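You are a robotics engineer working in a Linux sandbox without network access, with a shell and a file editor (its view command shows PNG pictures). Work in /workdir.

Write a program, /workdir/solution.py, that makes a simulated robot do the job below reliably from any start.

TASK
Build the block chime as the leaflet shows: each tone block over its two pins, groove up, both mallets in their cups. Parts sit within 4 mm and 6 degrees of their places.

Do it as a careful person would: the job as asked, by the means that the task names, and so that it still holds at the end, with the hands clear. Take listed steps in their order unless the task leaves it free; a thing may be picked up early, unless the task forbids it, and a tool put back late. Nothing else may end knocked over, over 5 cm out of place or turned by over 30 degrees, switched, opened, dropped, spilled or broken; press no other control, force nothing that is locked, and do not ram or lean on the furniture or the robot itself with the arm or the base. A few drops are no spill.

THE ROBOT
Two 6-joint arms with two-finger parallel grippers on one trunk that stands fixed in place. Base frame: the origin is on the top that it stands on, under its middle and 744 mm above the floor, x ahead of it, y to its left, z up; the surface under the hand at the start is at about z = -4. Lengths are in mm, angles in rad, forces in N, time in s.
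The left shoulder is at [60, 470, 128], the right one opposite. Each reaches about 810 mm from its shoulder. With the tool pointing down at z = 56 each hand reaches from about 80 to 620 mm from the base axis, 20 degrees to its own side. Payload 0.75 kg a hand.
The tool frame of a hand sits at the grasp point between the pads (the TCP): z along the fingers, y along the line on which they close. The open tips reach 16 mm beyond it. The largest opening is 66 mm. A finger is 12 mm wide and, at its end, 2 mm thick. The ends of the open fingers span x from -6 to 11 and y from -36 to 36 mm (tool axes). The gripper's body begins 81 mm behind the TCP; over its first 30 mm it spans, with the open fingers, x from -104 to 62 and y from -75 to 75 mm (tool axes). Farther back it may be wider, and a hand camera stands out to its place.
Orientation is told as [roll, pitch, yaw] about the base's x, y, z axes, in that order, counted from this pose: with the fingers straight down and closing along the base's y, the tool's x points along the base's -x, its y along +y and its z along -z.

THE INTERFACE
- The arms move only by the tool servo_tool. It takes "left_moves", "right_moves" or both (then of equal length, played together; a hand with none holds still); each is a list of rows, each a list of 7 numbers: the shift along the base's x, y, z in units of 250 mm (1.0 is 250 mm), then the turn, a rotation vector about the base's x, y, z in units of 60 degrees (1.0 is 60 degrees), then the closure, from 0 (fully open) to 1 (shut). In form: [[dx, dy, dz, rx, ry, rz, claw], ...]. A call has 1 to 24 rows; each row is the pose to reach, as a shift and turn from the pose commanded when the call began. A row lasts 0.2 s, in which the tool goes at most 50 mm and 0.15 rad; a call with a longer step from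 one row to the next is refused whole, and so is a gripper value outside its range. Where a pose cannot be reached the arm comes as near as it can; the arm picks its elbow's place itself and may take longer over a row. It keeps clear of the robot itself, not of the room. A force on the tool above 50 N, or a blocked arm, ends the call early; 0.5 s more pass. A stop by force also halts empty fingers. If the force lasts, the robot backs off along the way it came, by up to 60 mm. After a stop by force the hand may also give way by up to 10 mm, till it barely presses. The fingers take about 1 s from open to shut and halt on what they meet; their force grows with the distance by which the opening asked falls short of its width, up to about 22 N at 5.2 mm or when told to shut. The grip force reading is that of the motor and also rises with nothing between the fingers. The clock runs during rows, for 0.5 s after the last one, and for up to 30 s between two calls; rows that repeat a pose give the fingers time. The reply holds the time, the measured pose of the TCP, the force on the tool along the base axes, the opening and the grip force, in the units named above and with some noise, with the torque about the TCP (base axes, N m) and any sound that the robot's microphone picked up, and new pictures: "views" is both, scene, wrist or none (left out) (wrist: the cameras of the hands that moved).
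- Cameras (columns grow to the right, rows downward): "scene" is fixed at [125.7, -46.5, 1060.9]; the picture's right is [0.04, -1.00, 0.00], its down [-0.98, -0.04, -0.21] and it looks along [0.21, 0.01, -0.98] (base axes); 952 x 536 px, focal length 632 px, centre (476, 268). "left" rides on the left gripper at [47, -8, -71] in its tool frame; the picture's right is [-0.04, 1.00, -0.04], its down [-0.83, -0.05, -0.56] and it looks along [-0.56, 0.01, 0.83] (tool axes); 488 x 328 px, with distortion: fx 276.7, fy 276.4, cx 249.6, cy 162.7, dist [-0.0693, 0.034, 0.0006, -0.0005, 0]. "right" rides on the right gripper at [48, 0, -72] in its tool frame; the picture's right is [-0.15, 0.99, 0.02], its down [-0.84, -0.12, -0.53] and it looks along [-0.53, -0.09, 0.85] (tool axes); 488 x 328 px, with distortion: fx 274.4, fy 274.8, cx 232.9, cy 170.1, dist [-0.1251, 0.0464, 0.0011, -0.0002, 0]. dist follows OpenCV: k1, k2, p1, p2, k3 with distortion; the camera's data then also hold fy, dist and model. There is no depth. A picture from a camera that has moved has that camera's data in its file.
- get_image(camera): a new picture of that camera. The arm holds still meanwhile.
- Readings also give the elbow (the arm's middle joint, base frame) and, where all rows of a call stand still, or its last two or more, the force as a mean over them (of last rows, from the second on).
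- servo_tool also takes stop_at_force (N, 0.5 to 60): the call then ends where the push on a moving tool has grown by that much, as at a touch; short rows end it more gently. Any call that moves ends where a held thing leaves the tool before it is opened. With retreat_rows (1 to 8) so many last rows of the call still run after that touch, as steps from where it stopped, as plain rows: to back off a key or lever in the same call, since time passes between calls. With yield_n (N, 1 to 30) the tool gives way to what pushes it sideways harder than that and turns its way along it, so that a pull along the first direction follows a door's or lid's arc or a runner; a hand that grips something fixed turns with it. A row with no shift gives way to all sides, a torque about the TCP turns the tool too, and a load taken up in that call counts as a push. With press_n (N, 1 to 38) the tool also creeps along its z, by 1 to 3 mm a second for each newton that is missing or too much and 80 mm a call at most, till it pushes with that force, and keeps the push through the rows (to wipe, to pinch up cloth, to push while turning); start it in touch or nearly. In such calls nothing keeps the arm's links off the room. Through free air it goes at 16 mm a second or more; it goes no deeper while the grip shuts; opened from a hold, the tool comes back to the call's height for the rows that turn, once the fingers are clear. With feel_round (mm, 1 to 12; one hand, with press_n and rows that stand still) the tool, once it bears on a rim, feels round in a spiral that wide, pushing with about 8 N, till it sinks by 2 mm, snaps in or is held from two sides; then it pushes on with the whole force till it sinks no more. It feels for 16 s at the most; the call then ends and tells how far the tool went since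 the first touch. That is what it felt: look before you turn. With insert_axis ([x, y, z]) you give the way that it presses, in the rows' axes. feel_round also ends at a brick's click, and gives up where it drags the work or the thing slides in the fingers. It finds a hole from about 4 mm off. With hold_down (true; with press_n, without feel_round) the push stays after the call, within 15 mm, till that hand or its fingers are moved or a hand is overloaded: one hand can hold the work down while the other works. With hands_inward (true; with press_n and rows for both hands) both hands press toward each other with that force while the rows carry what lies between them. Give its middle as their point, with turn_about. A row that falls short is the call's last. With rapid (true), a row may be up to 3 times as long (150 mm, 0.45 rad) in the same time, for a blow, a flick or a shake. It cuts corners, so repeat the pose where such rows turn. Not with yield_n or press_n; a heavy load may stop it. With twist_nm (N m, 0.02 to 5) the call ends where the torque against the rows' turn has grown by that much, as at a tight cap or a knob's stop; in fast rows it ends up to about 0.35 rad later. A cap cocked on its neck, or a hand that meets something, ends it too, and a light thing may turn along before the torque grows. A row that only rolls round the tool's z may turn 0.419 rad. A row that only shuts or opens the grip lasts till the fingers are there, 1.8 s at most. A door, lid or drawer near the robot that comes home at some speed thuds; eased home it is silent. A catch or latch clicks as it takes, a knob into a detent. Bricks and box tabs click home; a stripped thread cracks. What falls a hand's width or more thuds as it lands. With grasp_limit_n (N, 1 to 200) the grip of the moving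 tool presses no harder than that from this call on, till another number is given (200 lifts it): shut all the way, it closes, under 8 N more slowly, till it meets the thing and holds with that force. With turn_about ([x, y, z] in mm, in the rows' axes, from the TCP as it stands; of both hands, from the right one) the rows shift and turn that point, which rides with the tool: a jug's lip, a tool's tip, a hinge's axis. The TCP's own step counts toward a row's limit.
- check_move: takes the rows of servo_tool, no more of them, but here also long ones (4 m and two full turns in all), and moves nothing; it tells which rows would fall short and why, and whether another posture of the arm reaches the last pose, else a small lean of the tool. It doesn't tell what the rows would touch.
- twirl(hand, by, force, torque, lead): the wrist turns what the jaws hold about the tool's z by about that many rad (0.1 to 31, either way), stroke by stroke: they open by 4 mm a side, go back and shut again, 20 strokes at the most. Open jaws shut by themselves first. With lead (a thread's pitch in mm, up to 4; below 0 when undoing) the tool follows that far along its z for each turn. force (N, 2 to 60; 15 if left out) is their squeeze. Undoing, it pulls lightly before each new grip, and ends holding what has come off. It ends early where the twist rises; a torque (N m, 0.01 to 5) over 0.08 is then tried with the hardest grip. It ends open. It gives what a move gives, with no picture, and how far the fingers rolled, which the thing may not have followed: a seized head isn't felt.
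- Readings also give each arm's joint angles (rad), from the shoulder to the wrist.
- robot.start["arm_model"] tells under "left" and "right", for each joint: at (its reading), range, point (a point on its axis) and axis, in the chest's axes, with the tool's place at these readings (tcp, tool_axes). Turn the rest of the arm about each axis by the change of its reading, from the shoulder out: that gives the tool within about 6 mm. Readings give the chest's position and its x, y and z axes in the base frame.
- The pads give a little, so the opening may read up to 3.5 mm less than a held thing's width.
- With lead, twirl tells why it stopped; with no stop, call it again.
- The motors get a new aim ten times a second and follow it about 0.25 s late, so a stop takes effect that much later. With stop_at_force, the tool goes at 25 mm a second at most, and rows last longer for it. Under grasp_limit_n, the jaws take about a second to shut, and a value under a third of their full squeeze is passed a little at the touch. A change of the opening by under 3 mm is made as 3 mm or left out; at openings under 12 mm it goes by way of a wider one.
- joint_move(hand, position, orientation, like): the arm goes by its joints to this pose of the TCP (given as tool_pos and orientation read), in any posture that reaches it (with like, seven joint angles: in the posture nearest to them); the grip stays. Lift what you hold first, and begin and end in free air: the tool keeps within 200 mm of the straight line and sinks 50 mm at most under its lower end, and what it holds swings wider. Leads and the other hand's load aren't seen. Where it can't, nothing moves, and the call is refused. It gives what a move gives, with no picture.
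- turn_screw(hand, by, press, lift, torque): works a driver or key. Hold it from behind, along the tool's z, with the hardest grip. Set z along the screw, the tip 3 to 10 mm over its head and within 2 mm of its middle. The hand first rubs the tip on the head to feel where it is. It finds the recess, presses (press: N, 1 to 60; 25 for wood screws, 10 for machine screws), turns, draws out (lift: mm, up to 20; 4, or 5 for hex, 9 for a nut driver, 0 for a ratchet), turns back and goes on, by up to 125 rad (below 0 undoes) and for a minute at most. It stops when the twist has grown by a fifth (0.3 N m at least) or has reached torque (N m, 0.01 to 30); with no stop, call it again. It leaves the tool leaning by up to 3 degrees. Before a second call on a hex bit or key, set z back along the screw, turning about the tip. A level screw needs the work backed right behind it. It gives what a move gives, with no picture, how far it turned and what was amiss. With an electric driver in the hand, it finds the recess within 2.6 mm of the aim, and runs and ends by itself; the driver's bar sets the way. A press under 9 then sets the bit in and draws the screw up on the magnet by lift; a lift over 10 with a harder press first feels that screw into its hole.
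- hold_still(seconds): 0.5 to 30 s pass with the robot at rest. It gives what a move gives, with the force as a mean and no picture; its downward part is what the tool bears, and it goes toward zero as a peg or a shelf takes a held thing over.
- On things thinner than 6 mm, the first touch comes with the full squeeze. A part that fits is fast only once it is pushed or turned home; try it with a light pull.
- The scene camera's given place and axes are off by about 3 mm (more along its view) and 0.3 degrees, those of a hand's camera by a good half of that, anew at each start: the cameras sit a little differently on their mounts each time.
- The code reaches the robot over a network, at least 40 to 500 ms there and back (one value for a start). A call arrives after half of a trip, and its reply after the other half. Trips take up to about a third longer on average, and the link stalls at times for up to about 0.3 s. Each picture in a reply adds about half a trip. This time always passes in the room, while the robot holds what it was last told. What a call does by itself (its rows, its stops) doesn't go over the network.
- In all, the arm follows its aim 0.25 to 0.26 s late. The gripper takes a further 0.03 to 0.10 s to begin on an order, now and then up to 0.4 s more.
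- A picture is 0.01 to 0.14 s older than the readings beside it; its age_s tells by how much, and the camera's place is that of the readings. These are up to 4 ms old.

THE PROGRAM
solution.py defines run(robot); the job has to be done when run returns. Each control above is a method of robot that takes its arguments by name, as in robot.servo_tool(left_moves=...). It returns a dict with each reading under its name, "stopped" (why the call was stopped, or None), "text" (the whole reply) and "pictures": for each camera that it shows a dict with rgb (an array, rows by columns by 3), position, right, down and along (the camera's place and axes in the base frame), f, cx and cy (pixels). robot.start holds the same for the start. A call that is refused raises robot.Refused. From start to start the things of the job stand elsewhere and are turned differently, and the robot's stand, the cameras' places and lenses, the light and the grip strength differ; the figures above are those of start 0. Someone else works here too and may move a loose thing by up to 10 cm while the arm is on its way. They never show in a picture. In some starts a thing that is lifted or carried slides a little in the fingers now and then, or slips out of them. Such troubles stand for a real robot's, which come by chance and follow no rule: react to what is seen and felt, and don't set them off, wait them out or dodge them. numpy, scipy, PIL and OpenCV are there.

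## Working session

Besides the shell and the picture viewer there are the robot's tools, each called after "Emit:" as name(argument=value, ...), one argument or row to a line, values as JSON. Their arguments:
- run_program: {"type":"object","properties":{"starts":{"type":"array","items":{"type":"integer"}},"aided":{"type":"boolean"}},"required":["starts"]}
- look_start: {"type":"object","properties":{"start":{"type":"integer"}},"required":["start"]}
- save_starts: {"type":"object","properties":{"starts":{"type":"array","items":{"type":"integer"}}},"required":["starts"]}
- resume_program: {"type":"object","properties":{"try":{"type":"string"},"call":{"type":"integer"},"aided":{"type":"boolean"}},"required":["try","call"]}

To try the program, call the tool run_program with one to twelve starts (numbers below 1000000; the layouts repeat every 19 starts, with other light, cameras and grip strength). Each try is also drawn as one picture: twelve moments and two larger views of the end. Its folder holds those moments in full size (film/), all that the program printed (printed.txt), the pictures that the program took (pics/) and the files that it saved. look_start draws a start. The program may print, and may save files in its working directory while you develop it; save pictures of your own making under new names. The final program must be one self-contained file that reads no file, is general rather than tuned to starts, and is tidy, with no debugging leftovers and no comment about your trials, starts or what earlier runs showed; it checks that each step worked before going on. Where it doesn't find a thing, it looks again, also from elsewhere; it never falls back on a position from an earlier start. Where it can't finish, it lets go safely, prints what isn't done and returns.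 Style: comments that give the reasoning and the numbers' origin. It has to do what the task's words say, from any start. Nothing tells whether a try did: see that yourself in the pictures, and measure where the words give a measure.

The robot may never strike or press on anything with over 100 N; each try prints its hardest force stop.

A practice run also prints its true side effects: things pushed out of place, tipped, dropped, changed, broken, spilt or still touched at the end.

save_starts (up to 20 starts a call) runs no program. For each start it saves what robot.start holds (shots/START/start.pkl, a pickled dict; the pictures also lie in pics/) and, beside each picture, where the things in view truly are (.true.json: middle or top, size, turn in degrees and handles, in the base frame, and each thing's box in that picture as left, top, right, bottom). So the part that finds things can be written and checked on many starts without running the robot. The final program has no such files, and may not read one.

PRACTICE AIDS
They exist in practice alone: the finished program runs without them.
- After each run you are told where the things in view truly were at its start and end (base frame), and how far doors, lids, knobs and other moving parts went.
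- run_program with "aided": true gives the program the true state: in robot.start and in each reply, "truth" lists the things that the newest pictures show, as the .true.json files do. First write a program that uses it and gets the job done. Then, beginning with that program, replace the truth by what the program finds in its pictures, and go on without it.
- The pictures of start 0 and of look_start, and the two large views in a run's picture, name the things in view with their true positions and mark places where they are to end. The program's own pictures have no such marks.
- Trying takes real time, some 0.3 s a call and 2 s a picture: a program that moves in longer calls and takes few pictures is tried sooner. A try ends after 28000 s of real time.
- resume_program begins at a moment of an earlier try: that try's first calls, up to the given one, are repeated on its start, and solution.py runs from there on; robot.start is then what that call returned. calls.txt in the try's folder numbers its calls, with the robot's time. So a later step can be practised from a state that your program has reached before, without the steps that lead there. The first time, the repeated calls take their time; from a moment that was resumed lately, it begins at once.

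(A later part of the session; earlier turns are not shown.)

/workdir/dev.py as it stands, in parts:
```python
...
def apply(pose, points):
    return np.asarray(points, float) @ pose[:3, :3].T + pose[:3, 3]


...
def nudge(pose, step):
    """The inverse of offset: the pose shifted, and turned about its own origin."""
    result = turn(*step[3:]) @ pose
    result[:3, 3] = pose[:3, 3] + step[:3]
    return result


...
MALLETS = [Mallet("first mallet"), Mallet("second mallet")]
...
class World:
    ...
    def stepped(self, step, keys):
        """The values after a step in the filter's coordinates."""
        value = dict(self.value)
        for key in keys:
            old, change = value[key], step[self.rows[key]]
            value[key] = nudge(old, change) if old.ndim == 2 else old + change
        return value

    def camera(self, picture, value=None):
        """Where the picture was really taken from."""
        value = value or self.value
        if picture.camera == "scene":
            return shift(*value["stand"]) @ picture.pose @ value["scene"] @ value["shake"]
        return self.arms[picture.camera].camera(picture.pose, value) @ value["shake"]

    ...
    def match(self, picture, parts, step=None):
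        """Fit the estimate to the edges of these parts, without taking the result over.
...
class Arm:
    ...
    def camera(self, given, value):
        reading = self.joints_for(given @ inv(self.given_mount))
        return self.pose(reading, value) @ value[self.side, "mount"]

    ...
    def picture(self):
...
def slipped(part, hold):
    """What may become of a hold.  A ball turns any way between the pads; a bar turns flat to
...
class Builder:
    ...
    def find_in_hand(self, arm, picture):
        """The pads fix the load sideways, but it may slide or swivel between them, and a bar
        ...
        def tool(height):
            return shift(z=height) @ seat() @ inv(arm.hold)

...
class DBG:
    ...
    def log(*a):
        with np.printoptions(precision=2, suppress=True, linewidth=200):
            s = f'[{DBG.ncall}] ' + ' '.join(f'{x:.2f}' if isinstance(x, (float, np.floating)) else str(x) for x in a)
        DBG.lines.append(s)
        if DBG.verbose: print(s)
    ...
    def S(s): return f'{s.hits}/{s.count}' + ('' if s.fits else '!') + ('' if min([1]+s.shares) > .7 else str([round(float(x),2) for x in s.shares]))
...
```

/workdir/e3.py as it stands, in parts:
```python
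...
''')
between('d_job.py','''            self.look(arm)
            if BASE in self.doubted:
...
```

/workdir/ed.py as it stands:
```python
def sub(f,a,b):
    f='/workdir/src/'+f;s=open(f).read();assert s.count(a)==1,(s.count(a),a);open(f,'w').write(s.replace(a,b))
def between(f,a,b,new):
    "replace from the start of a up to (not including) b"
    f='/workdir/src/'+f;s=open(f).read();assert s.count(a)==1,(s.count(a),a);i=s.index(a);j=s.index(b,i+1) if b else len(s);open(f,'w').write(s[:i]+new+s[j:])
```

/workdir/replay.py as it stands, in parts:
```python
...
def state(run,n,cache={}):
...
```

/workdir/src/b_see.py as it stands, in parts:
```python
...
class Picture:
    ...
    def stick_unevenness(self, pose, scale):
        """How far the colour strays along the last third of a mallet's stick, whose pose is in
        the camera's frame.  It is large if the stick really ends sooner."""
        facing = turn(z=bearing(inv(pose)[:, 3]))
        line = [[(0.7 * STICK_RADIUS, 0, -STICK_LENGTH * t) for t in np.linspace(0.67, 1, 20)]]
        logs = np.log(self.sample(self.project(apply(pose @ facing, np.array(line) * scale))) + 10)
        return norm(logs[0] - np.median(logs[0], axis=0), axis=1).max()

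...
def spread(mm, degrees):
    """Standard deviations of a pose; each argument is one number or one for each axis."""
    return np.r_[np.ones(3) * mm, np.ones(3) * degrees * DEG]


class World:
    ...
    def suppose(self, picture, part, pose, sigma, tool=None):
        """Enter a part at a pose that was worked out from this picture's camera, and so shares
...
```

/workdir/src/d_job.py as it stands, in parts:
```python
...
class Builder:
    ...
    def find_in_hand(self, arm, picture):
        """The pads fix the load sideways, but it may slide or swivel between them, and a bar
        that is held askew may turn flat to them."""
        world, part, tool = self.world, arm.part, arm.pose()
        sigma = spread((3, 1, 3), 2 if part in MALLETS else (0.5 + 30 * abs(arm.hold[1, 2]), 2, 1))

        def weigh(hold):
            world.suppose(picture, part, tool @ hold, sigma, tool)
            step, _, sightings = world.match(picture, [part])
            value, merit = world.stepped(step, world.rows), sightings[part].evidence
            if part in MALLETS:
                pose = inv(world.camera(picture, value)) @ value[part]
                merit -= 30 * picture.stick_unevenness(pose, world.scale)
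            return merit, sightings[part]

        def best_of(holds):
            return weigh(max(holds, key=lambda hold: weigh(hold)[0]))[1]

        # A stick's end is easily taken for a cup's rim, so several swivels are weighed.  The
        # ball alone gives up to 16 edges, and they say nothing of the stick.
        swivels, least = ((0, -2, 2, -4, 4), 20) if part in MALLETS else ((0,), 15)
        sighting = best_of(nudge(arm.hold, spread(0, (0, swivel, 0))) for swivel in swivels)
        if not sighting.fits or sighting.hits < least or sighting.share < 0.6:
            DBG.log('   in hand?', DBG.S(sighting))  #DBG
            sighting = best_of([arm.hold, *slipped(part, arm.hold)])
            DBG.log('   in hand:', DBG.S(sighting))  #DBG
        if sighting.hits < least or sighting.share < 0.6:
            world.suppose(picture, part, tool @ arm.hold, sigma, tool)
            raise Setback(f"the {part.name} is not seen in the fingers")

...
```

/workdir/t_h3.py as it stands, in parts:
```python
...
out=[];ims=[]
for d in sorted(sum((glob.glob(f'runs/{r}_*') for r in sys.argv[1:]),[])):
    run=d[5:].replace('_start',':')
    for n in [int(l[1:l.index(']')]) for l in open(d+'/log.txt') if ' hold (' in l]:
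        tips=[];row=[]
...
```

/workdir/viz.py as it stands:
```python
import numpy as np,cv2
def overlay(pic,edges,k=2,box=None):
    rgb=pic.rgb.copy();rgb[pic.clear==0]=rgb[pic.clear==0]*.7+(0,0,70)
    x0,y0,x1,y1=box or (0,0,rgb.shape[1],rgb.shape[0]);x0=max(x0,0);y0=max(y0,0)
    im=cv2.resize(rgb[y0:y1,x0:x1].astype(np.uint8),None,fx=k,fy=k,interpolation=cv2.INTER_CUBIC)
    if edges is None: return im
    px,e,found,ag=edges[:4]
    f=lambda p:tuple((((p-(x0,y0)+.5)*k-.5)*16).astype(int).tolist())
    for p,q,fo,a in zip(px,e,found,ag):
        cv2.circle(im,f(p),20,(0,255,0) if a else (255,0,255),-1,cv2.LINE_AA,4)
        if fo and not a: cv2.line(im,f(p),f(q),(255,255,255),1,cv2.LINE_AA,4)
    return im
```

```bash
cd /workdir && export OMP_NUM_THREADS=1 && grep -n "def slipped" -A22 src/*.py && cat > t_h5.py <<'E'
import sys,glob,re,replay,dev,pickle
from dev import *
out=[]
for d in sorted(sum((glob.glob(f'runs/{r}_*') for r in sys.argv[1:]),[])):
    run=d[5:].replace('_start',':')
    row=[]
    for n in [int(l[1:l.index(']')]) for l in open(d+'/log.txt') if ' hold (' in l]:
        b,pic=replay.state(run,n);w=b.world;arm=w.arms[pic.camera];part=arm.part
        if part not in MALLETS: continue
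        DBG.lines=[]
        try: b.find_in_hand(arm,pic)
        except Setback: DBG.lines.append('FAIL')
        st,_,s=w.match(pic,[part]);s=s[part]
        row.append(f'{n}:{s.hits:.0f}/{s.count:.0f}'+('*' if DBG.lines else ''))
    print(run,*row)
    replay.state.__defaults__[0].clear()
E
python build.py dev; (timeout 550 python t_h5.py 030 > o1.txt 2>&1 & timeout 550 python t_h5.py 031 > o2.txt 2>&1; wait); cat o1.txt o2.txt
```

```text
src/c_arm.py:229:def slipped(part, hold):
src/c_arm.py-230-    """What may become of a hold.  A ball turns any way between the pads; a bar turns flat to
src/c_arm.py-231-    them, about their middle 8 mm beyond the tool's origin, and may then slide and swivel."""
src/c_arm.py-232-    if part in MALLETS:
src/c_arm.py-233-        return [nudge(hold, spread(0, (x, y, 0)))
src/c_arm.py-234-                for x, y in itertools.product(range(-24, 25, 6), repeat=2)]
src/c_arm.py-235-    across = hold[:3, abs(hold[1, :3]).argmax()]
src/c_arm.py-236-    flat = turn(*np.cross(across, (0, across[1], 0))) @ shift(z=-8) @ hold
src/c_arm.py-237-    return [shift(x, 0, z) @ turn(y=swivel * DEG) @ flat
src/c_arm.py-238-            for x, z, swivel in itertools.product((0, -12, 12), (8, 16), range(-27, 28, 9))]
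src/c_arm.py-239-
src/c_arm.py-240-
src/c_arm.py-241-def clearance(points, boxes, limit=30.0):
src/c_arm.py-242-    """The least distance of any point from any box; negative inside one."""
src/c_arm.py-243-    least = limit
src/c_arm.py-244-    low, high = points.min(0) - limit, points.max(0) + limit
src/c_arm.py-245-    for pose, half in boxes:
src/c_arm.py-246-        extent = abs(pose[:3, :3]) @ half
src/c_arm.py-247-        if ((pose[:3, 3] + extent > low) & (pose[:3, 3] - extent < high)).all():
src/c_arm.py-248-            beyond = abs((points - pose[:3, 3]) @ pose[:3, :3]) - half
src/c_arm.py-249-            least = min(least, (norm(beyond.clip(0), axis=1) + beyond.max(1).clip(None, 0)).min())
src/c_arm.py-250-    return least
src/c_arm.py-251-
030:209 663:46/50 666:49/53 669:45/49 671:37/42 698:51/51 701:46/51 704:37/43
030:211 460:46/48 463:43/44 469:39/39 494:53/54 497:49/52 500:40/45
030:212 449:45/50 452:47/49 455:36/41 481:45/48 484:46/49 488:34/39
030:213 480:42/43 483:41/42 489:33/34 516:41/44 519:43/44 523:34/38
030:214 477:47/49 480:48/49 483:40/41 510:44/45 513:44/48 520:36/40 546:49/51 549:46/46 555:42/42
030:215 504:51/53 507:52/53 510:39/42 536:47/49 539:43/48 542:35/39
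030:216 476:52/53 479:49/50 482:40/42 508:50/53 511:51/55 515:43/44
030:217 482:49/51 485:44/48 493:41/47 495:45/46 497:44/47 505:38/38 530:48/50 533:40/44 537:43/48 539:48/51 541:47/50 545:46/49 547:47/50 549:45/48 553:45/47 555:49/50 557:48/50 563:47/49 565:50/51 567:43/49 570:39/43
030:218
031:218 584:49/50 587:44/46 593:40/41 621:49/49 624:47/50 629:39/39
031:219 491:44/55 494:30/55* 497:30/46* 525:44/46 528:41/43 532:34/37
031:220 469:44/48 472:47/49 475:38/40 502:51/52 505:47/49 509:37/43
031:221 427:47/48 430:46/50 438:41/44 464:52/52 467:45/49 472:50/52 474:50/50 484:39/44
031:222 542:48/51 545:50/53 555:47/47 581:48/50 584:37/41 598:40/43
031:224 468:45/50 471:49/49 476:36/37 501:46/46 504:50/51 512:39/41
031:225 465:20/20* 469:41/50* 473:41/55* 476:42/56* 490:39/56* 492:36/52* 494:44/55* 509:25/33 511:21/28 513:23/33 533:32/46* 560:50/51 598:50/53 601:53/55 605:51/53 607:54/56 609:54/55 619:53/54 621:53/54 623:51/55 634:44/48 667:47/47 670:48/50 681:38/41 683:38/41 726:42/51 729:47/59 742:44/52
031:226 532:53/55 535:52/53 539:41/43 565:48/49 568:49/50 574:37/41
031:227 766:52/52 769:50/51 777:41/42 804:52/53 807:50/51 811:41/42 839:53/55 842:52/54 847:46/49
```

```bash
cd /workdir && export OMP_NUM_THREADS=1 && cat > e1.py <<'E'
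from ed import *
sub('d_job.py',"""The
        # ball alone gives up to 16 edges, and they say nothing of the stick.
        swivels, least = ((0, -2, 2, -4, 4), 20) if""","""Half
        # of a mallet's 55 edges must show, since those of the ball say nothing of the stick.
        swivels, least = ((0, -2, 2, -4, 4), 28) if""")
sub('c_arm.py',"range(-24, 25, 6)","range(-36, 37, 6)")
E
python e1.py; python build.py dev; sed -i 's/glob.glob(f.runs\/{r}_\*.)/glob.glob(f"runs\/{r}*")/' t_h5.py; (timeout 550 python t_h5.py 031_start225 > o1.txt 2>&1 & timeout 550 python t_h5.py 031_start219 > o2.txt 2>&1; wait); cat o1.txt o2.txt; W=200 ./lg 031:225 455 560 travel
```

```text
031:225 465:20/20* 469:41/50* 473:41/55* 476:42/56* 490:39/56* 492:36/52* 494:44/55* 509:28/34* 511:32/40* 513:24/40* 533:32/46* 560:50/51 598:50/53 601:53/55 605:51/53 607:54/56 609:54/55 619:53/54 621:53/54 623:51/55 634:44/48 667:47/47 670:48/50 681:38/41 683:38/41 726:42/51 729:47/59 742:44/52
031:219 491:44/55 494:30/55* 497:30/46* 525:44/46 528:41/43 532:34/37
[456] look right bas:43/47[0.6] 2ra:10/13 ora:6/6 yel:53/69 gre:73/82 blu:42/63 pur:53/62 2ma:72/73
[457] move (49.6,-201.0,39.4 y5.3 t26.7) left [-0.61 -0.58 -1. -0.08 -0.05 0.01] F [0.2 1.5 3.5]
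[458] move T (49.6,-201.0,26.4 y5.3 t26.7) left [-0.74 1.32 -0.03 0.19 -0.12 0.25] F [-0.2 1.1 2.2]
[459] move T (49.6,-201.0,19.4 y5.3 t26.7) left [-0.46 0.78 0.14 0.2 -0.17 -0.12] F [-1.1 0.7 2.1]
[460] gap 20.30 22.01
[461] move (49.6,-201.0,58.0 y5.3 t26.7) left [-1.68 0.7 0.16 0.05 -0.04 -0.04] F [ 0.1 -0.5 -4.7]
[465] in hand? 29/49
[465] in hand: 20/20
[465] look bas:13/39![0.41] 1ra:7/11[0.53] pur:33/33 2ma:19/19 hold (-1.6,0.5,-8.7 y-88.1 t40.1) d [-0.07 -0.27 -0.01 5.03 19.92 -1.1 ]
[465] feet [-16.39 23.64 27.75]
[469] look bas:17/17 1ra:13/15 2ra:18/26 red:94/94 ora:78/78 yel:35/35 gre:24/25 blu:23/34[0.47] pur:10/10 2ma:17/19 hold (-0.8,0.5,-10.0 y-87.8 t40.0) d [-0.83 0. 1.35 -0.34 0.14 -0.28]
[473] look bas:18/26[0.58] 1ra:6/20![0.18] gre:14/14 blu:28/28 pur:22/29 2ma:18/18 hold (-1.4,0.4,-9.1 y-87.2 t40.5) d [ 0.59 -0.05 -0.91 -0.71 -0.54 -0.6 ]
[473] feet [ 4.18 -21.38 22.2 ]
[476] look bas:11/17 1ra:11/11 blu:28/28 pur:32/35 2ma:16/16 hold (-1.5,0.4,-8.9 y-87.4 t40.8) d [ 0.08 -0.01 -0.17 0.15 -0.34 0.13]
[476] feet [-1.53 -1.59 10.23]
[477] move (446.7,-76.4,178.7 y-73.4 t40.8) left [-0.6 -1.76 -2.68 -0.06 0.15 0.06] F [ 7.8 5.4 -0.6]
[478] move (446.7,-76.4,178.7 y-73.4 t40.8) left [-0.82 -0.25 -1.46 -0.04 0.11 0.15] F [10.4 7. 1.6]
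[479] move (446.7,-76.4,178.7 y-73.4 t40.8) left [-0.54 -0.14 -0.55 -0.05 0.15 0.19] F [10.6 7.4 1. ]
[480] move (446.7,-76.4,178.7 y-73.4 t40.8) left [ 1.02 -0.41 -0.15 -0.58 0.18 -0.39] F [3.5 2.3 4.9]
[481] move (446.7,-76.4,178.7 y-73.4 t40.8) left [ 0.74 -0.25 -0.04 -0.26 -0.32 -0.14] F [-7.7 -4.7 -0.7]
[482] move (446.7,-76.4,178.7 y-73.4 t40.8) left [-0.31 -0.26 -0.95 0.22 0.23 0.19] F [ 6. 3. -0.7]
[483] move (446.7,-76.4,178.7 y-73.4 t40.8) left [ 1.82 -1.13 0.76 -0.42 0.05 -0.43] F [4.6 5.1 5.8]
[484] move (446.7,-76.4,178.7 y-73.4 t40.8) left [ 0.88 -0.18 0.17 0.15 -0.33 -0.09] F [-7.4 -4. -0.9]
[485] move (446.7,-76.4,178.7 y-73.4 t40.8) left [-1.05 1.47 -0.24 0.07 -0.05 0.58] F [9.6 6.7 1.4]
[486] move (446.7,-76.4,178.7 y-73.4 t40.8) left [-1.15 1.57 -0.24 0.01 0.17 0.31] F [-3.6 -3.7 0.3]
[487] move (446.7,-76.4,178.7 y-73.4 t40.8) left [-0.13 0.94 -0.03 0.14 0.13 0. ] F [-6.4 -4.4 1.4]
[488] move (446.7,-76.4,178.7 y-73.4 t40.8) left [ 0.26 -0.16 0.77 0.07 -0.03 -0.11] F [-6. -4.4 0.2]
[489] probe F [3.2 4.2 6.6]
[490] look bas:17/34[0.47] 1ra:10/16[0.53] blu:12/12 pur:31/34 2ma:15/17 hold (-1.6,0.4,-9.0 y-87.4 t40.8) d [ 0.1 -0.05 0.01 -0.01 0. 0.01]
[490] feet [-3.96 10.1 -1.11]
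[491] probe F [1.7 3. 8.2]
[492] look bas:16/33[0.47] 1ra:11/16[0.53] blu:11/11 pur:30/34 2ma:15/17 hold (-1.6,0.4,-8.9 y-87.4 t40.8) d [ 0.01 0. -0.02 -0.01 0. 0.01]
[492] feet [-4.11 10.75 -1.37]
[492] MISSED second mallet False
[493] move (442.0,-68.8,189.5 y-72.1 t42.0) left [-1.39 -0.23 1.2 0.31 -0.07 0.19] F [-0.2 -0.6 -4. ]
[494] look bas:17/37[0.52] 1ra:11/12 blu:16/16 pur:30/33 2ma:14/17 hold (-1.6,0.4,-9.0 y-87.4 t40.8) d [-0.01 0.04 0.07 -0.01 0. 0.01]
[494] feet [-3.14 10.73 12.6 ]
[495] move (446.5,-76.6,178.7 y-73.4 t40.8) left [ 0.75 -2.27 -2.18 -0.19 0.19 -0.11] F [9.7 6.3 0.6]
[496] move (446.5,-76.6,178.7 y-73.4 t40.8) left [ 1.22 -0.87 0.65 -0.02 0.06 -0.07] F [10. 6.6 1.8]
[497] move (446.5,-76.6,178.7 y-73.4 t40.8) left [-0.1 1.63 2.58 0.19 -0.43 0.29] F [-6.4 -3.5 -1. ]
[498] move (446.5,-76.6,178.7 y-73.4 t40.8) left [ 0.6 0.91 2.68 0.19 -0.43 0.06] F [-6.5 -4.9 -1.9]
[499] move (446.5,-76.6,178.7 y-73.4 t40.8) left [ 0.37 -0.59 -3.27 -0.1 0.28 -0.3 ] F [ 2.5 0.5 -2.7]
[500] move (446.5,-76.6,178.7 y-73.4 t40.8) left [-1.28 0.14 -0.77 -0.16 0.12 -0. ] F [1.1 0.5 3.1]
[501] move (446.5,-76.6,178.7 y-73.4 t40.8) left [-0.87 0.54 -0.96 -0.08 0.05 0.15] F [ 7.8 3.6 -0.7]
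[502] move (446.5,-76.6,178.7 y-73.4 t40.8) left [ 0.73 0.22 -0.35 0.01 -0.06 -0.02] F [9.5 5.7 1.1]
[503] move (446.5,-76.6,178.7 y-73.4 t40.8) left [-0.68 -0.55 -0.57 -0.16 0.3 0.2 ] F [-1.6 -1.4 0.7]
[504] move (446.5,-76.6,178.7 y-73.4 t40.8) left [ 1.33 0.4 1.48 0.31 -0.06 -0.15] F [-7.1 -4.3 -1.8]
[505] move (446.5,-76.6,178.7 y-73.4 t40.8) left [-0.05 -0.12 1.37 0.27 -0.3 -0.45] F [-8.9 -4.8 -2.4]
[506] move (446.5,-76.6,178.7 y-73.4 t40.8) left [-1.07 -1.35 -3. -0.43 0.21 0.03] F [10.2 5.5 2.2]
[507] move (446.5,-76.6,178.7 y-73.4 t40.8) left [-0.3 -0.04 0.04 -0.14 0.07 0.37] F [9.9 5.7 0.9]
[508] probe F [4.5 4.6 6.5]
[509] in hand? 14/15
[509] in hand: 19/21
[509] look bas:10/18 1ra:11/11 blu:19/19 pur:27/33 2ma:19/20 hold (-1.6,0.4,-8.9 y-87.7 t46.0) d [ 0.07 -0.02 -0.08 -0.11 -5.2 -0.08]
[509] feet [ 0.62 -7.33 -3.44]
[510] probe F [3.4 5.1 7.9]
[511] look bas:14/36![0.31] 1ra:8/9 blu:1/1 pur:30/35 2ma:16/16 hold (-1.8,0.4,-8.8 y-87.7 t46.0) d [ 0.18 0.05 -0.08 -0. 0. 0. ]
[511] feet [-5.49 8.53 -7.07]
[511] MISSED second mallet False
[512] move (441.5,-70.9,188.6 y-72.1 t46.9) left [ 0.12 3.92 0.66 0.29 -0.06 -0.14] F [ 0.1 -0.5 -4.5]
[513] look bas:14/36![0.38] 1ra:8/11 blu:13/13 pur:22/27 2ma:16/22 hold (-1.9,0.4,-8.8 y-87.7 t46.0) d [ 0.04 -0.02 -0.09 -0. 0. 0.01]
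[513] feet [-6.02 4.23 13.45]
[514] move (447.4,-78.4,177.7 y-73.3 t46.0) left [ 0.73 -1.16 2.81 0.1 -0.03 0.26] F [ 0.1 -0.2 2. ]
[515] move (447.4,-78.4,177.7 y-73.3 t46.0) left [-0.26 -0.08 2.41 0.14 -0.17 -0.03] F [-8.3 -5.2 -1.8]
[516] move (447.4,-78.4,177.7 y-73.3 t46.0) left [-1.19 -0.31 -2.94 0.08 -0.02 -0.17] F [-0.5 0. -3.8]
[517] move (447.4,-78.4,177.7 y-73.3 t46.0) left [ 0.13 1.35 -0.71 -0.23 0.1 -0. ] F [9.9 5.7 0.4]
[518] move (447.4,-78.4,177.7 y-73.3 t46.0) left [ 0.74 -1.07 2. 0.01 -0.13 -0. ] F [-6.5 -4.3 -0.8]
[519] move (447.4,-78.4,177.7 y-73.3 t46.0) left [-1.29 -1.68 -4.17 -0.17 0.41 -0.19] F [-1.3 -0.1 -3.8]
[520] move (447.4,-78.4,177.7 y-73.3 t46.0) left [-0.95 0.54 -0.42 -0.1 0.01 0.04] F [9.9 5.1 0.8]
[521] move (447.4,-78.4,177.7 y-73.3 t46.0) left [ 1.02 0.14 1.91 0.01 -0.13 0.23] F [9.9 6. 0.3]
[522] move (447.4,-78.4,177.7 y-73.3 t46.0) left [ 0.15 -0.18 1.8 0.26 -0.19 0.22] F [-7.7 -4.8 -1.6]
[523] move (447.4,-78.4,177.7 y-73.3 t46.0) left [ 0.78 -0.6 -0.91 0. -0.13 -0.36] F [-0.1 0.2 -4.4]
[524] move (447.4,-78.4,177.7 y-73.3 t46.0) left [ 1.07 0.22 -1.61 -0.08 0.14 -0.18] F [9.5 5.9 1.3]
[525] move (447.4,-78.4,177.7 y-73.3 t46.0) left [-0.68 0.74 2.51 -0.03 -0.18 0.02] F [-7.9 -3.8 -1.3]
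[526] move (447.4,-78.4,177.7 y-73.3 t46.0) left [-0.93 -0.65 -1.74 -0.07 0.09 0.41] F [ 0.1 0.8 -4.2]
[527] move (447.4,-78.4,177.7 y-73.3 t46.0) left [ 1.36 -0.6 0.6 0.12 -0.09 -0.24] F [1.2 0.8 2.1]
[528] move (447.4,-78.4,177.7 y-73.3 t46.0) left [-0.55 1.61 1.71 0.18 -0.29 0.02] F [-2.6 -0.9 -0.3]
[529] move (447.4,-78.4,177.7 y-73.3 t46.0) left [ 0.28 -0.84 -5.16 -0.38 0.72 0.07] F [ 4.2 1.4 -2.7]
[530] move (447.4,-78.4,177.7 y-73.3 t46.0) left [ 0.27 -0.66 -2.13 -0.13 0.29 0.1 ] F [-2.3 -0.7 0.8]
[531] move (447.4,-78.4,177.7 y-73.3 t46.0) left [ 0.04 -0.18 2.41 0.05 -0.24 -0.07] F [-6. -2.9 -1.2]
[532] probe F [1.3 0.4 2.5]
[533] look bas:8/18! 1ra:7/16![0.53] blu:11/11 pur:21/25 2ma:15/16 hold (-1.8,0.4,-8.9 y-87.7 t46.0) d [-0.08 -0.02 0.17 -0.01 0. 0.01]
[533] feet [-0.26 -2.33 -8.78]
[534] move T (447.3,-77.2,162.8 y-73.3 t46.0) left [-0.8 1.9 1.41 0.26 -0.43 0.14] F [2.6 0.8 2.8]
[535] move T (447.3,-77.2,154.2 y-73.3 t46.0) left [ 0.21 3.03 1.57 0.52 -0.18 0.11] F [ 0.9 -0.5 3.4]
[536] move T (447.3,-77.2,146.2 y-73.3 t46.0) left [ 0.6 1.6 0.32 0.03 -0.03 -0.04] F [2.9 0.4 3.8]
[541] look right bas:58/65 1ra:9/10 2ra:8/13 red:90/90 ora:90/90 yel:90/90 gre:90/90 blu:94/94 pur:45/92 2ma:27/27
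[544] look right bas:111/121 1ra:4/8[0.69] 2ra:6/7 red:96/96 ora:96/96 yel:95/95 gre:96/96 blu:84/84 pur:47/90 2ma:9/9
[544] PLACED second mallet (445.8,-73.7,140.2 y-160.1 t0.0) [ 0.25 -3.7 -1.12] True
[544] PICK first mallet right (282.5,-408.8,130.0 y0.4 t0.0) cost 0.28 grasp (1.5,0.0,3.8 y0.0 t8.0) open 36.02
[548] look right bas:42/44 1ra:1/1 2ra:0/5![0.23] red:66/66 ora:20/20 1ma:28/28
[551] look right bas:31/36 1ra:1/2 1ma:27/27
[552] move (284.3,-409.6,153.0 y0.4 t8.0) left [ 0.93 0.48 -0.07 -0.18 -0.23 0.03] F [1.2 0.6 2.9]
[553] move T (284.3,-409.6,140.0 y0.4 t8.0) left [ 0.41 0.32 -1.38 -0.17 -0.11 0.07] F [0.1 0.2 3.8]
[554] move T (284.3,-409.6,133.0 y0.4 t8.0) left [ 0.6 -0.47 -1.49 -0.16 -0.11 0.1 ] F [0.2 0.9 3.4]
[555] gap 18.70 22.02
[556] move (284.3,-409.6,171.7 y0.4 t8.0) left [ 1.49 0.34 -2.53 0.13 0.05 0.01] F [-0.2 0.9 -4.5]
[560] in hand? 15/49!
[560] in hand: 33/33
[560] look bas:63/66 pur:14/21 1ma:33/33 2ma:28/28 hold (-1.1,0.3,-2.0 y1.1 t12.1) d [ 0.84 0.81 -2.85 9.18 0.04 0.45]
[560] feet [ 2.04 18.68 24.67]
```

```bash
cd /workdir && export OMP_NUM_THREADS=1 && cat > t_h6.py <<'E'
import sys,replay,dev,cv2
from dev import *
from viz import overlay
ims=[]
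for n in map(int,sys.argv[2:]):
    b,pic=replay.state(sys.argv[1],n);w=b.world;arm=w.arms[pic.camera];part=arm.part
    DBG.lines=[]
    try: b.find_in_hand(arm,pic)
    except Setback: DBG.lines.append('FAIL')
    st,_,s=w.match(pic,[part]);s=s[part]
    v=w.stepped(st,w.rows);hh=v[arm.side,'mount']@inv(w.camera(pic,v))@v[part]
    print(n,DBG.S(s),DBG.lines,apply(hh,part.feet)[0].round(1),apply(arm.hold,part.feet)[0].round(1))
    ims.append(overlay(pic,DBG.edges,1.1))
while len(ims)%3: ims.append(ims[0]*0)
cv2.imwrite('v/m1.png',np.vstack([np.hstack(ims[i:i+3]) for i in range(0,len(ims),3)]))
E
python t_h6.py 031:225 465 469 476 490 509 533; W=200 ./lg 031:225 400 456 'travel|move' | grep -E "PICK|SETB|RELAY|PLACED|in hand"
```

```text
465 20/20 ['[0]    in hand? 16/16', '[0]    in hand: 16/16', 'FAIL'] [-79.5  -3.6 104.6] [-79.2  -4.5 104.8]
469 41/50 ['[0]    in hand? 13/16', '[0]    in hand: 41/50'] [-108.2    0.9   72.5] [-79.8  -3.5 106.4]
476 42/56 ['[0]    in hand? 15/15', '[0]    in hand: 42/56'] [-107.2    0.9   71.5] [-80.6  -2.  104.1]
490 39/56 ['[0]    in hand? 16/16', '[0]    in hand: 39/56'] [-113.4    3.9   59.1] [-80.5  -2.  104.1]
509 28/34 ['[0]    in hand? 25/33', '[0]    in hand: 28/34'] [-116.7    4.8   50.7] [-88.7  -1.7  96.2]
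533 32/46 ['[0]    in hand? 19/25', '[0]    in hand: 32/46'] [-112.    4.   62.] [-88.6  -1.7  96.2]
[421] PLACED purple block (418.3,-118.4,37.4 y-177.1 t0.1) [-0.19 -0.86 0.3 -0.21 -0.59 0.51] True
[421] PICK second mallet right (282.6,-476.3,129.8 y0.4 t0.0) cost 0.88 grasp (1.5,0.0,3.8 y0.0 t8.0) open 36.02
[438] in hand? 15/51!
[438] in hand: 13/15
[438] SETBACK the second mallet is not seen in the fingers
[450] PICK second mallet right (52.1,-201.2,10.9 y-84.8 t87.0) cost 0.98 grasp (-0.0,9.2,4.1 y90.1 t60.0) open 36.01
```

View /workdir/v/m1.png

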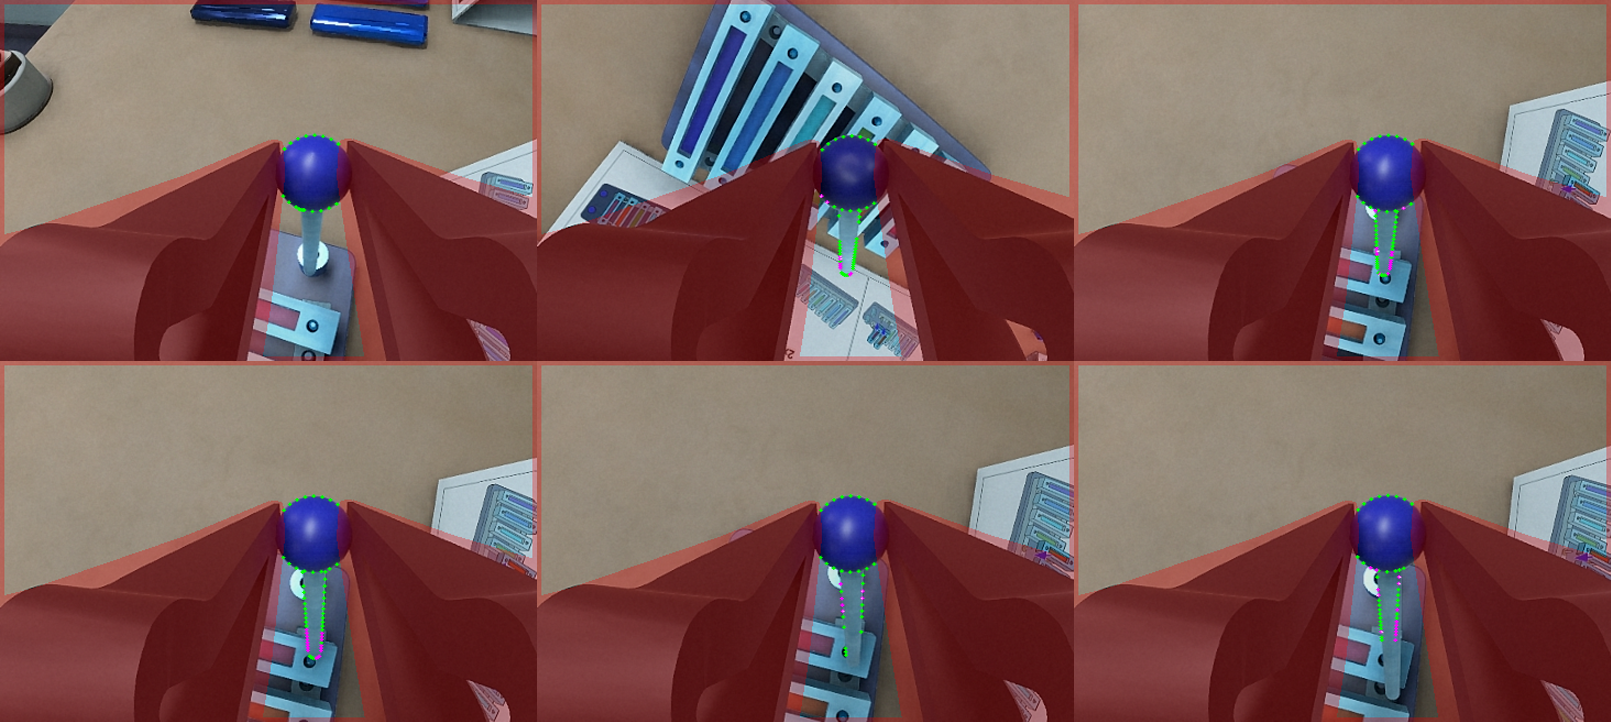

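```bash
cd /workdir && export OMP_NUM_THREADS=1 && cat > t_h7.py <<'E'
import sys,replay,dev,cv2
from dev import *
from viz import overlay
b,pic=replay.state('031:225',465);w=b.world;arm=w.arms[pic.camera];part=arm.part;tool=arm.pose()
res=[]
for h in slipped(part,arm.hold):
    w.suppose(pic,part,tool@h,spread((3,1,3),2),tool)
    st,_,s=w.match(pic,[part]);s=s[part];v=w.stepped(st,w.rows)
    pose=inv(w.camera(pic,v))@v[part]
    hh=v[arm.side,'mount']@pose
    res.append((s.hits,DBG.S(s),round(s.evidence,1),round(pic.stick_unevenness(pose,w.scale),2),apply(hh,part.feet)[0].round(1)))
for r in sorted(res,key=lambda r:-r[0])[:12]: print(r)
E
python t_h7.py; grep -n "class Sighting" -A40 src/b_see.py; grep -n "def stick_unevenness" -A22 src/b_see.py
```

```text
(36, '36/51', 21, np.float32(0.29), array([-107.1,    0.8,   71.5]))
(31, '31/49', 13, np.float32(0.32), array([-106.9,    1.2,   71.7]))
(31, '31/53', 9, np.float32(0.37), array([-109.9,    0.4,   66.7]))
(31, '31/52', 10, np.float32(0.11), array([-98.2,   0.2,  85. ]))
(29, '29/58', 0, np.float32(3.73), array([-120.3,    2.1,   39. ]))
(29, '29/52', 6, np.float32(0.06), array([-99.3,   3. ,  83.3]))
(29, '29/47', 11, np.float32(0.08), array([-90.9,  -0.2,  93.7]))
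(28, '28/54', 2, np.float32(0.39), array([-110.1,    0.7,   66.6]))
(27, '27/53', 1, np.float32(0.21), array([-114.8,   -1.2,   56.2]))
(26, '26/58!', -6, np.float32(0.37), array([-115.7,   10.3,   52.7]))
(26, '26/57', -5, np.float32(0.42), array([-115. ,    0.7,   55.7]))
(26, '26/42', 10, np.float32(0.06), array([-90. ,   4.9,  94.5]))
495:class Sighting:
496-    """How well a picture bears out the bold edges expected of one part.  A bar slid along
497-    itself, or one of another length, still fits at its long sides, so the edges that run
498-    across it are also judged on their own, for each `end` (-1 or 1) of it; an end with few
499-    points in sight gets the benefit of the doubt."""
500-
501-    def __init__(self, agrees, end):
502-        self.count, self.hits = len(agrees), int(agrees.sum())
503-        self.share, self.evidence = self.hits / max(self.count, 1), 2 * self.hits - self.count
504-        ends = [agrees[end == side] for side in (-1, 1)]
505-        self.shares = [(each.sum() + 1.5) / (len(each) + 1.5) for each in ends if len(each) >= 5]
506-        self.worst = min([self.share] + self.shares)
507-        self.fits = self.worst >= 0.45
508-        self.confirmed = self.fits and self.hits >= 15
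509-        self.refuted = self.worst < 0.35 and self.count >= 20
510-
511-
512-def middle_of(part, value):
513-    return apply(value[part], (0, 0, 0 if part in MALLETS else part.half[2]))
514-
515-
516-def roll_of(pose):
517-    """By how many degrees a bar in this pose is rolled about its length."""
518-    return np.arctan2(pose[2, 1], pose[2, 2]) / DEG
519-
520-
521-def resting(bar, degrees, scale):
522-    """The pose of a bar that is rolled so far about its length and touches the table."""
523-    roll, half = turn(x=degrees * DEG), bar.half * scale
524-    return shift(z=abs(roll[2, :3]) @ half) @ roll @ shift(z=-half[2])
525-
526-
527-def likely_poses(picture, camera, part, scale, fallen, last):
528-    """Guesses at a part's pose, each with its uncertainty.  It waits flat on the table, or a
529-    mallet upright in its holder, whose floor is 5 mm thick.  Once fallen, most likely from
530-    its `last` pose, it may be on another face, lean on something or lie on top of the chime."""
531-    flat, loose = spread((4, 4, 0.3), (0.1, 0.1, 3)), spread((5, 5, 12), (7, 7, 3))
532-
533-    def places(lie):
534-        return likely_places(picture, camera, part, lie, scale)
535-
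53:    def stick_unevenness(self, pose, scale):
54-        """How far the colour strays along the last third of a mallet's stick, whose pose is in
55-        the camera's frame.  It is large if the stick really ends sooner."""
56-        facing = turn(z=bearing(inv(pose)[:, 3]))
57-        line = [[(0.7 * STICK_RADIUS, 0, -STICK_LENGTH * t) for t in np.linspace(0.67, 1, 20)]]
58-        logs = np.log(self.sample(self.project(apply(pose @ facing, np.array(line) * scale))) + 10)
59-        return norm(logs[0] - np.median(logs[0], axis=0), axis=1).max()
60-
61-    def mask_fingers(self, mount, gap):
62-        for side in (-1, 1):
63-            sections = self.project(apply(inv(mount), finger(gap, side))).astype(np.int32)
64-            for pair in zip(sections, sections[1:]):
65-                hull = cv2.convexHull(np.vstack(pair))
66-                cv2.fillConvexPoly(self.clear, hull, 0)
67-                cv2.polylines(self.clear, [hull], True, 0, 9)
68-
69-    def find_edges(self, pixels, normals, contrast, radius):
70-        """How many pixels along its normal each expected edge really lies (nan: not found).
71-        `contrast` lists its likely steps in log colour, `radius` is how far to search."""
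72-        steps = np.arange(-np.ceil(radius.max()) - 3.5, np.ceil(radius.max()) + 3.6, 0.5)
73-        lines = pixels[:, None] + steps[:, None] * normals[:, None]
74-        tangents = normals[:, None, ::-1] * (-1, 1)
75-        profile = np.mean([self.sample(lines + aside * tangents) for aside in (-0.8, 0, 0.8)], 0)
```

```bash
cd /workdir && export OMP_NUM_THREADS=1 && cat > e1.py <<'E'
from ed import *
s=open('src/d_job.py').read()
a=s.index("        def weigh(hold):\n");b=s.index("            world.suppose(picture, part, tool @ arm.hold, sigma, tool)\n")
new='''        # A stick's end is easily taken for a cup's rim, so several swivels are weighed.  Half
        # of a mallet's 55 edges must show, since those of the ball say nothing of the stick.
        swivels, least = ((0, -2, 2, -4, 4), 28) if part in MALLETS else ((0,), 15)

        def weigh(hold):
            """Whether the picture shows the load in that hold, how well, and if at both ends."""
            world.suppose(picture, part, tool @ hold, sigma, tool)
            step, _, sightings = world.match(picture, [part])
            value, sighting = world.stepped(step, world.rows), sightings[part]
            merit = sighting.evidence
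            if part in MALLETS:
                pose = inv(world.camera(picture, value)) @ value[part]
                merit -= 30 * picture.stick_unevenness(pose, world.scale)
            DBG.last = sighting  #DBG
            return sighting.hits >= least and sighting.share >= 0.6, merit, sighting.fits

        holds = [nudge(arm.hold, spread(0, (0, swivel, 0))) for swivel in swivels]
        shown, _, at_both_ends = weigh(max(holds, key=weigh))
        if not (shown and at_both_ends):
            DBG.log('   in hand?', DBG.S(DBG.last))  #DBG
            shown = weigh(max([arm.hold, *slipped(part, arm.hold)], key=weigh))[0]
            DBG.log('   in hand:', DBG.S(DBG.last))  #DBG
        if not shown:
'''
s=s[:a]+new+s[b:]
s=s.replace("2, 1))\n\n        # A stick's end is easily","2, 1))\n        # A stick's end is easily")
open('src/d_job.py','w').write(s)
E
python e1.py; python build.py dev; sed -n '/def find_in_hand/,/def scene/p' src/d_job.py; python t_h6.py 031:225 438 465 469 513; python t_h6.py 031:219 491 494 497;
```

```text
    def find_in_hand(self, arm, picture):
        """The pads fix the load sideways, but it may slide or swivel between them, and a bar
        that is held askew may turn flat to them."""
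        world, part, tool = self.world, arm.part, arm.pose()
        sigma = spread((3, 1, 3), 2 if part in MALLETS else (0.5 + 30 * abs(arm.hold[1, 2]), 2, 1))
        # A stick's end is easily taken for a cup's rim, so several swivels are weighed.  Half
        # of a mallet's 55 edges must show, since those of the ball say nothing of the stick.
        swivels, least = ((0, -2, 2, -4, 4), 28) if part in MALLETS else ((0,), 15)

        def weigh(hold):
            """Whether the picture shows the load in that hold, how well, and if at both ends."""
            world.suppose(picture, part, tool @ hold, sigma, tool)
            step, _, sightings = world.match(picture, [part])
            value, sighting = world.stepped(step, world.rows), sightings[part]
            merit = sighting.evidence
            if part in MALLETS:
                pose = inv(world.camera(picture, value)) @ value[part]
                merit -= 30 * picture.stick_unevenness(pose, world.scale)
            DBG.last = sighting  #DBG
            return sighting.hits >= least and sighting.share >= 0.6, merit, sighting.fits

        holds = [nudge(arm.hold, spread(0, (0, swivel, 0))) for swivel in swivels]
        shown, _, at_both_ends = weigh(max(holds, key=weigh))
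        if not (shown and at_both_ends):
            DBG.log('   in hand?', DBG.S(DBG.last))  #DBG
            shown = weigh(max([arm.hold, *slipped(part, arm.hold)], key=weigh))[0]
            DBG.log('   in hand:', DBG.S(DBG.last))  #DBG
        if not shown:
            world.suppose(picture, part, tool @ arm.hold, sigma, tool)
            raise Setback(f"the {part.name} is not seen in the fingers")

    def scene(self):
438 40/50 ['[0]    in hand? 21/44', '[0]    in hand: 40/50'] [-20.7 -12.8 125.4] [-16.7  -0.8 128.7]
465 36/51 ['[0]    in hand? 16/16', '[0]    in hand: 36/51'] [-107.1    0.8   71.5] [-79.2  -4.5 104.8]
469 41/50 ['[0]    in hand? 13/16', '[0]    in hand: 41/50'] [-108.2    0.9   72.5] [-79.8  -3.5 106.4]
513 24/40 ['[0]    in hand? 23/33', '[0]    in hand: 15/15', 'FAIL'] [-88.4   0.8  96.2] [-88.5  -1.7  96.1]
491 44/55 [] [-108.6    1.3   73.8] [-108.6    1.    73.9]
494 32/51 [] [-115.2    2.3   62.9] [-109.1    0.4   74.3]
497 30/46 ['[0]    in hand? 25/49', '[0]    in hand: 30/46'] [-102.5   -1.9   83.9] [-110.4    1.    71.6]
```

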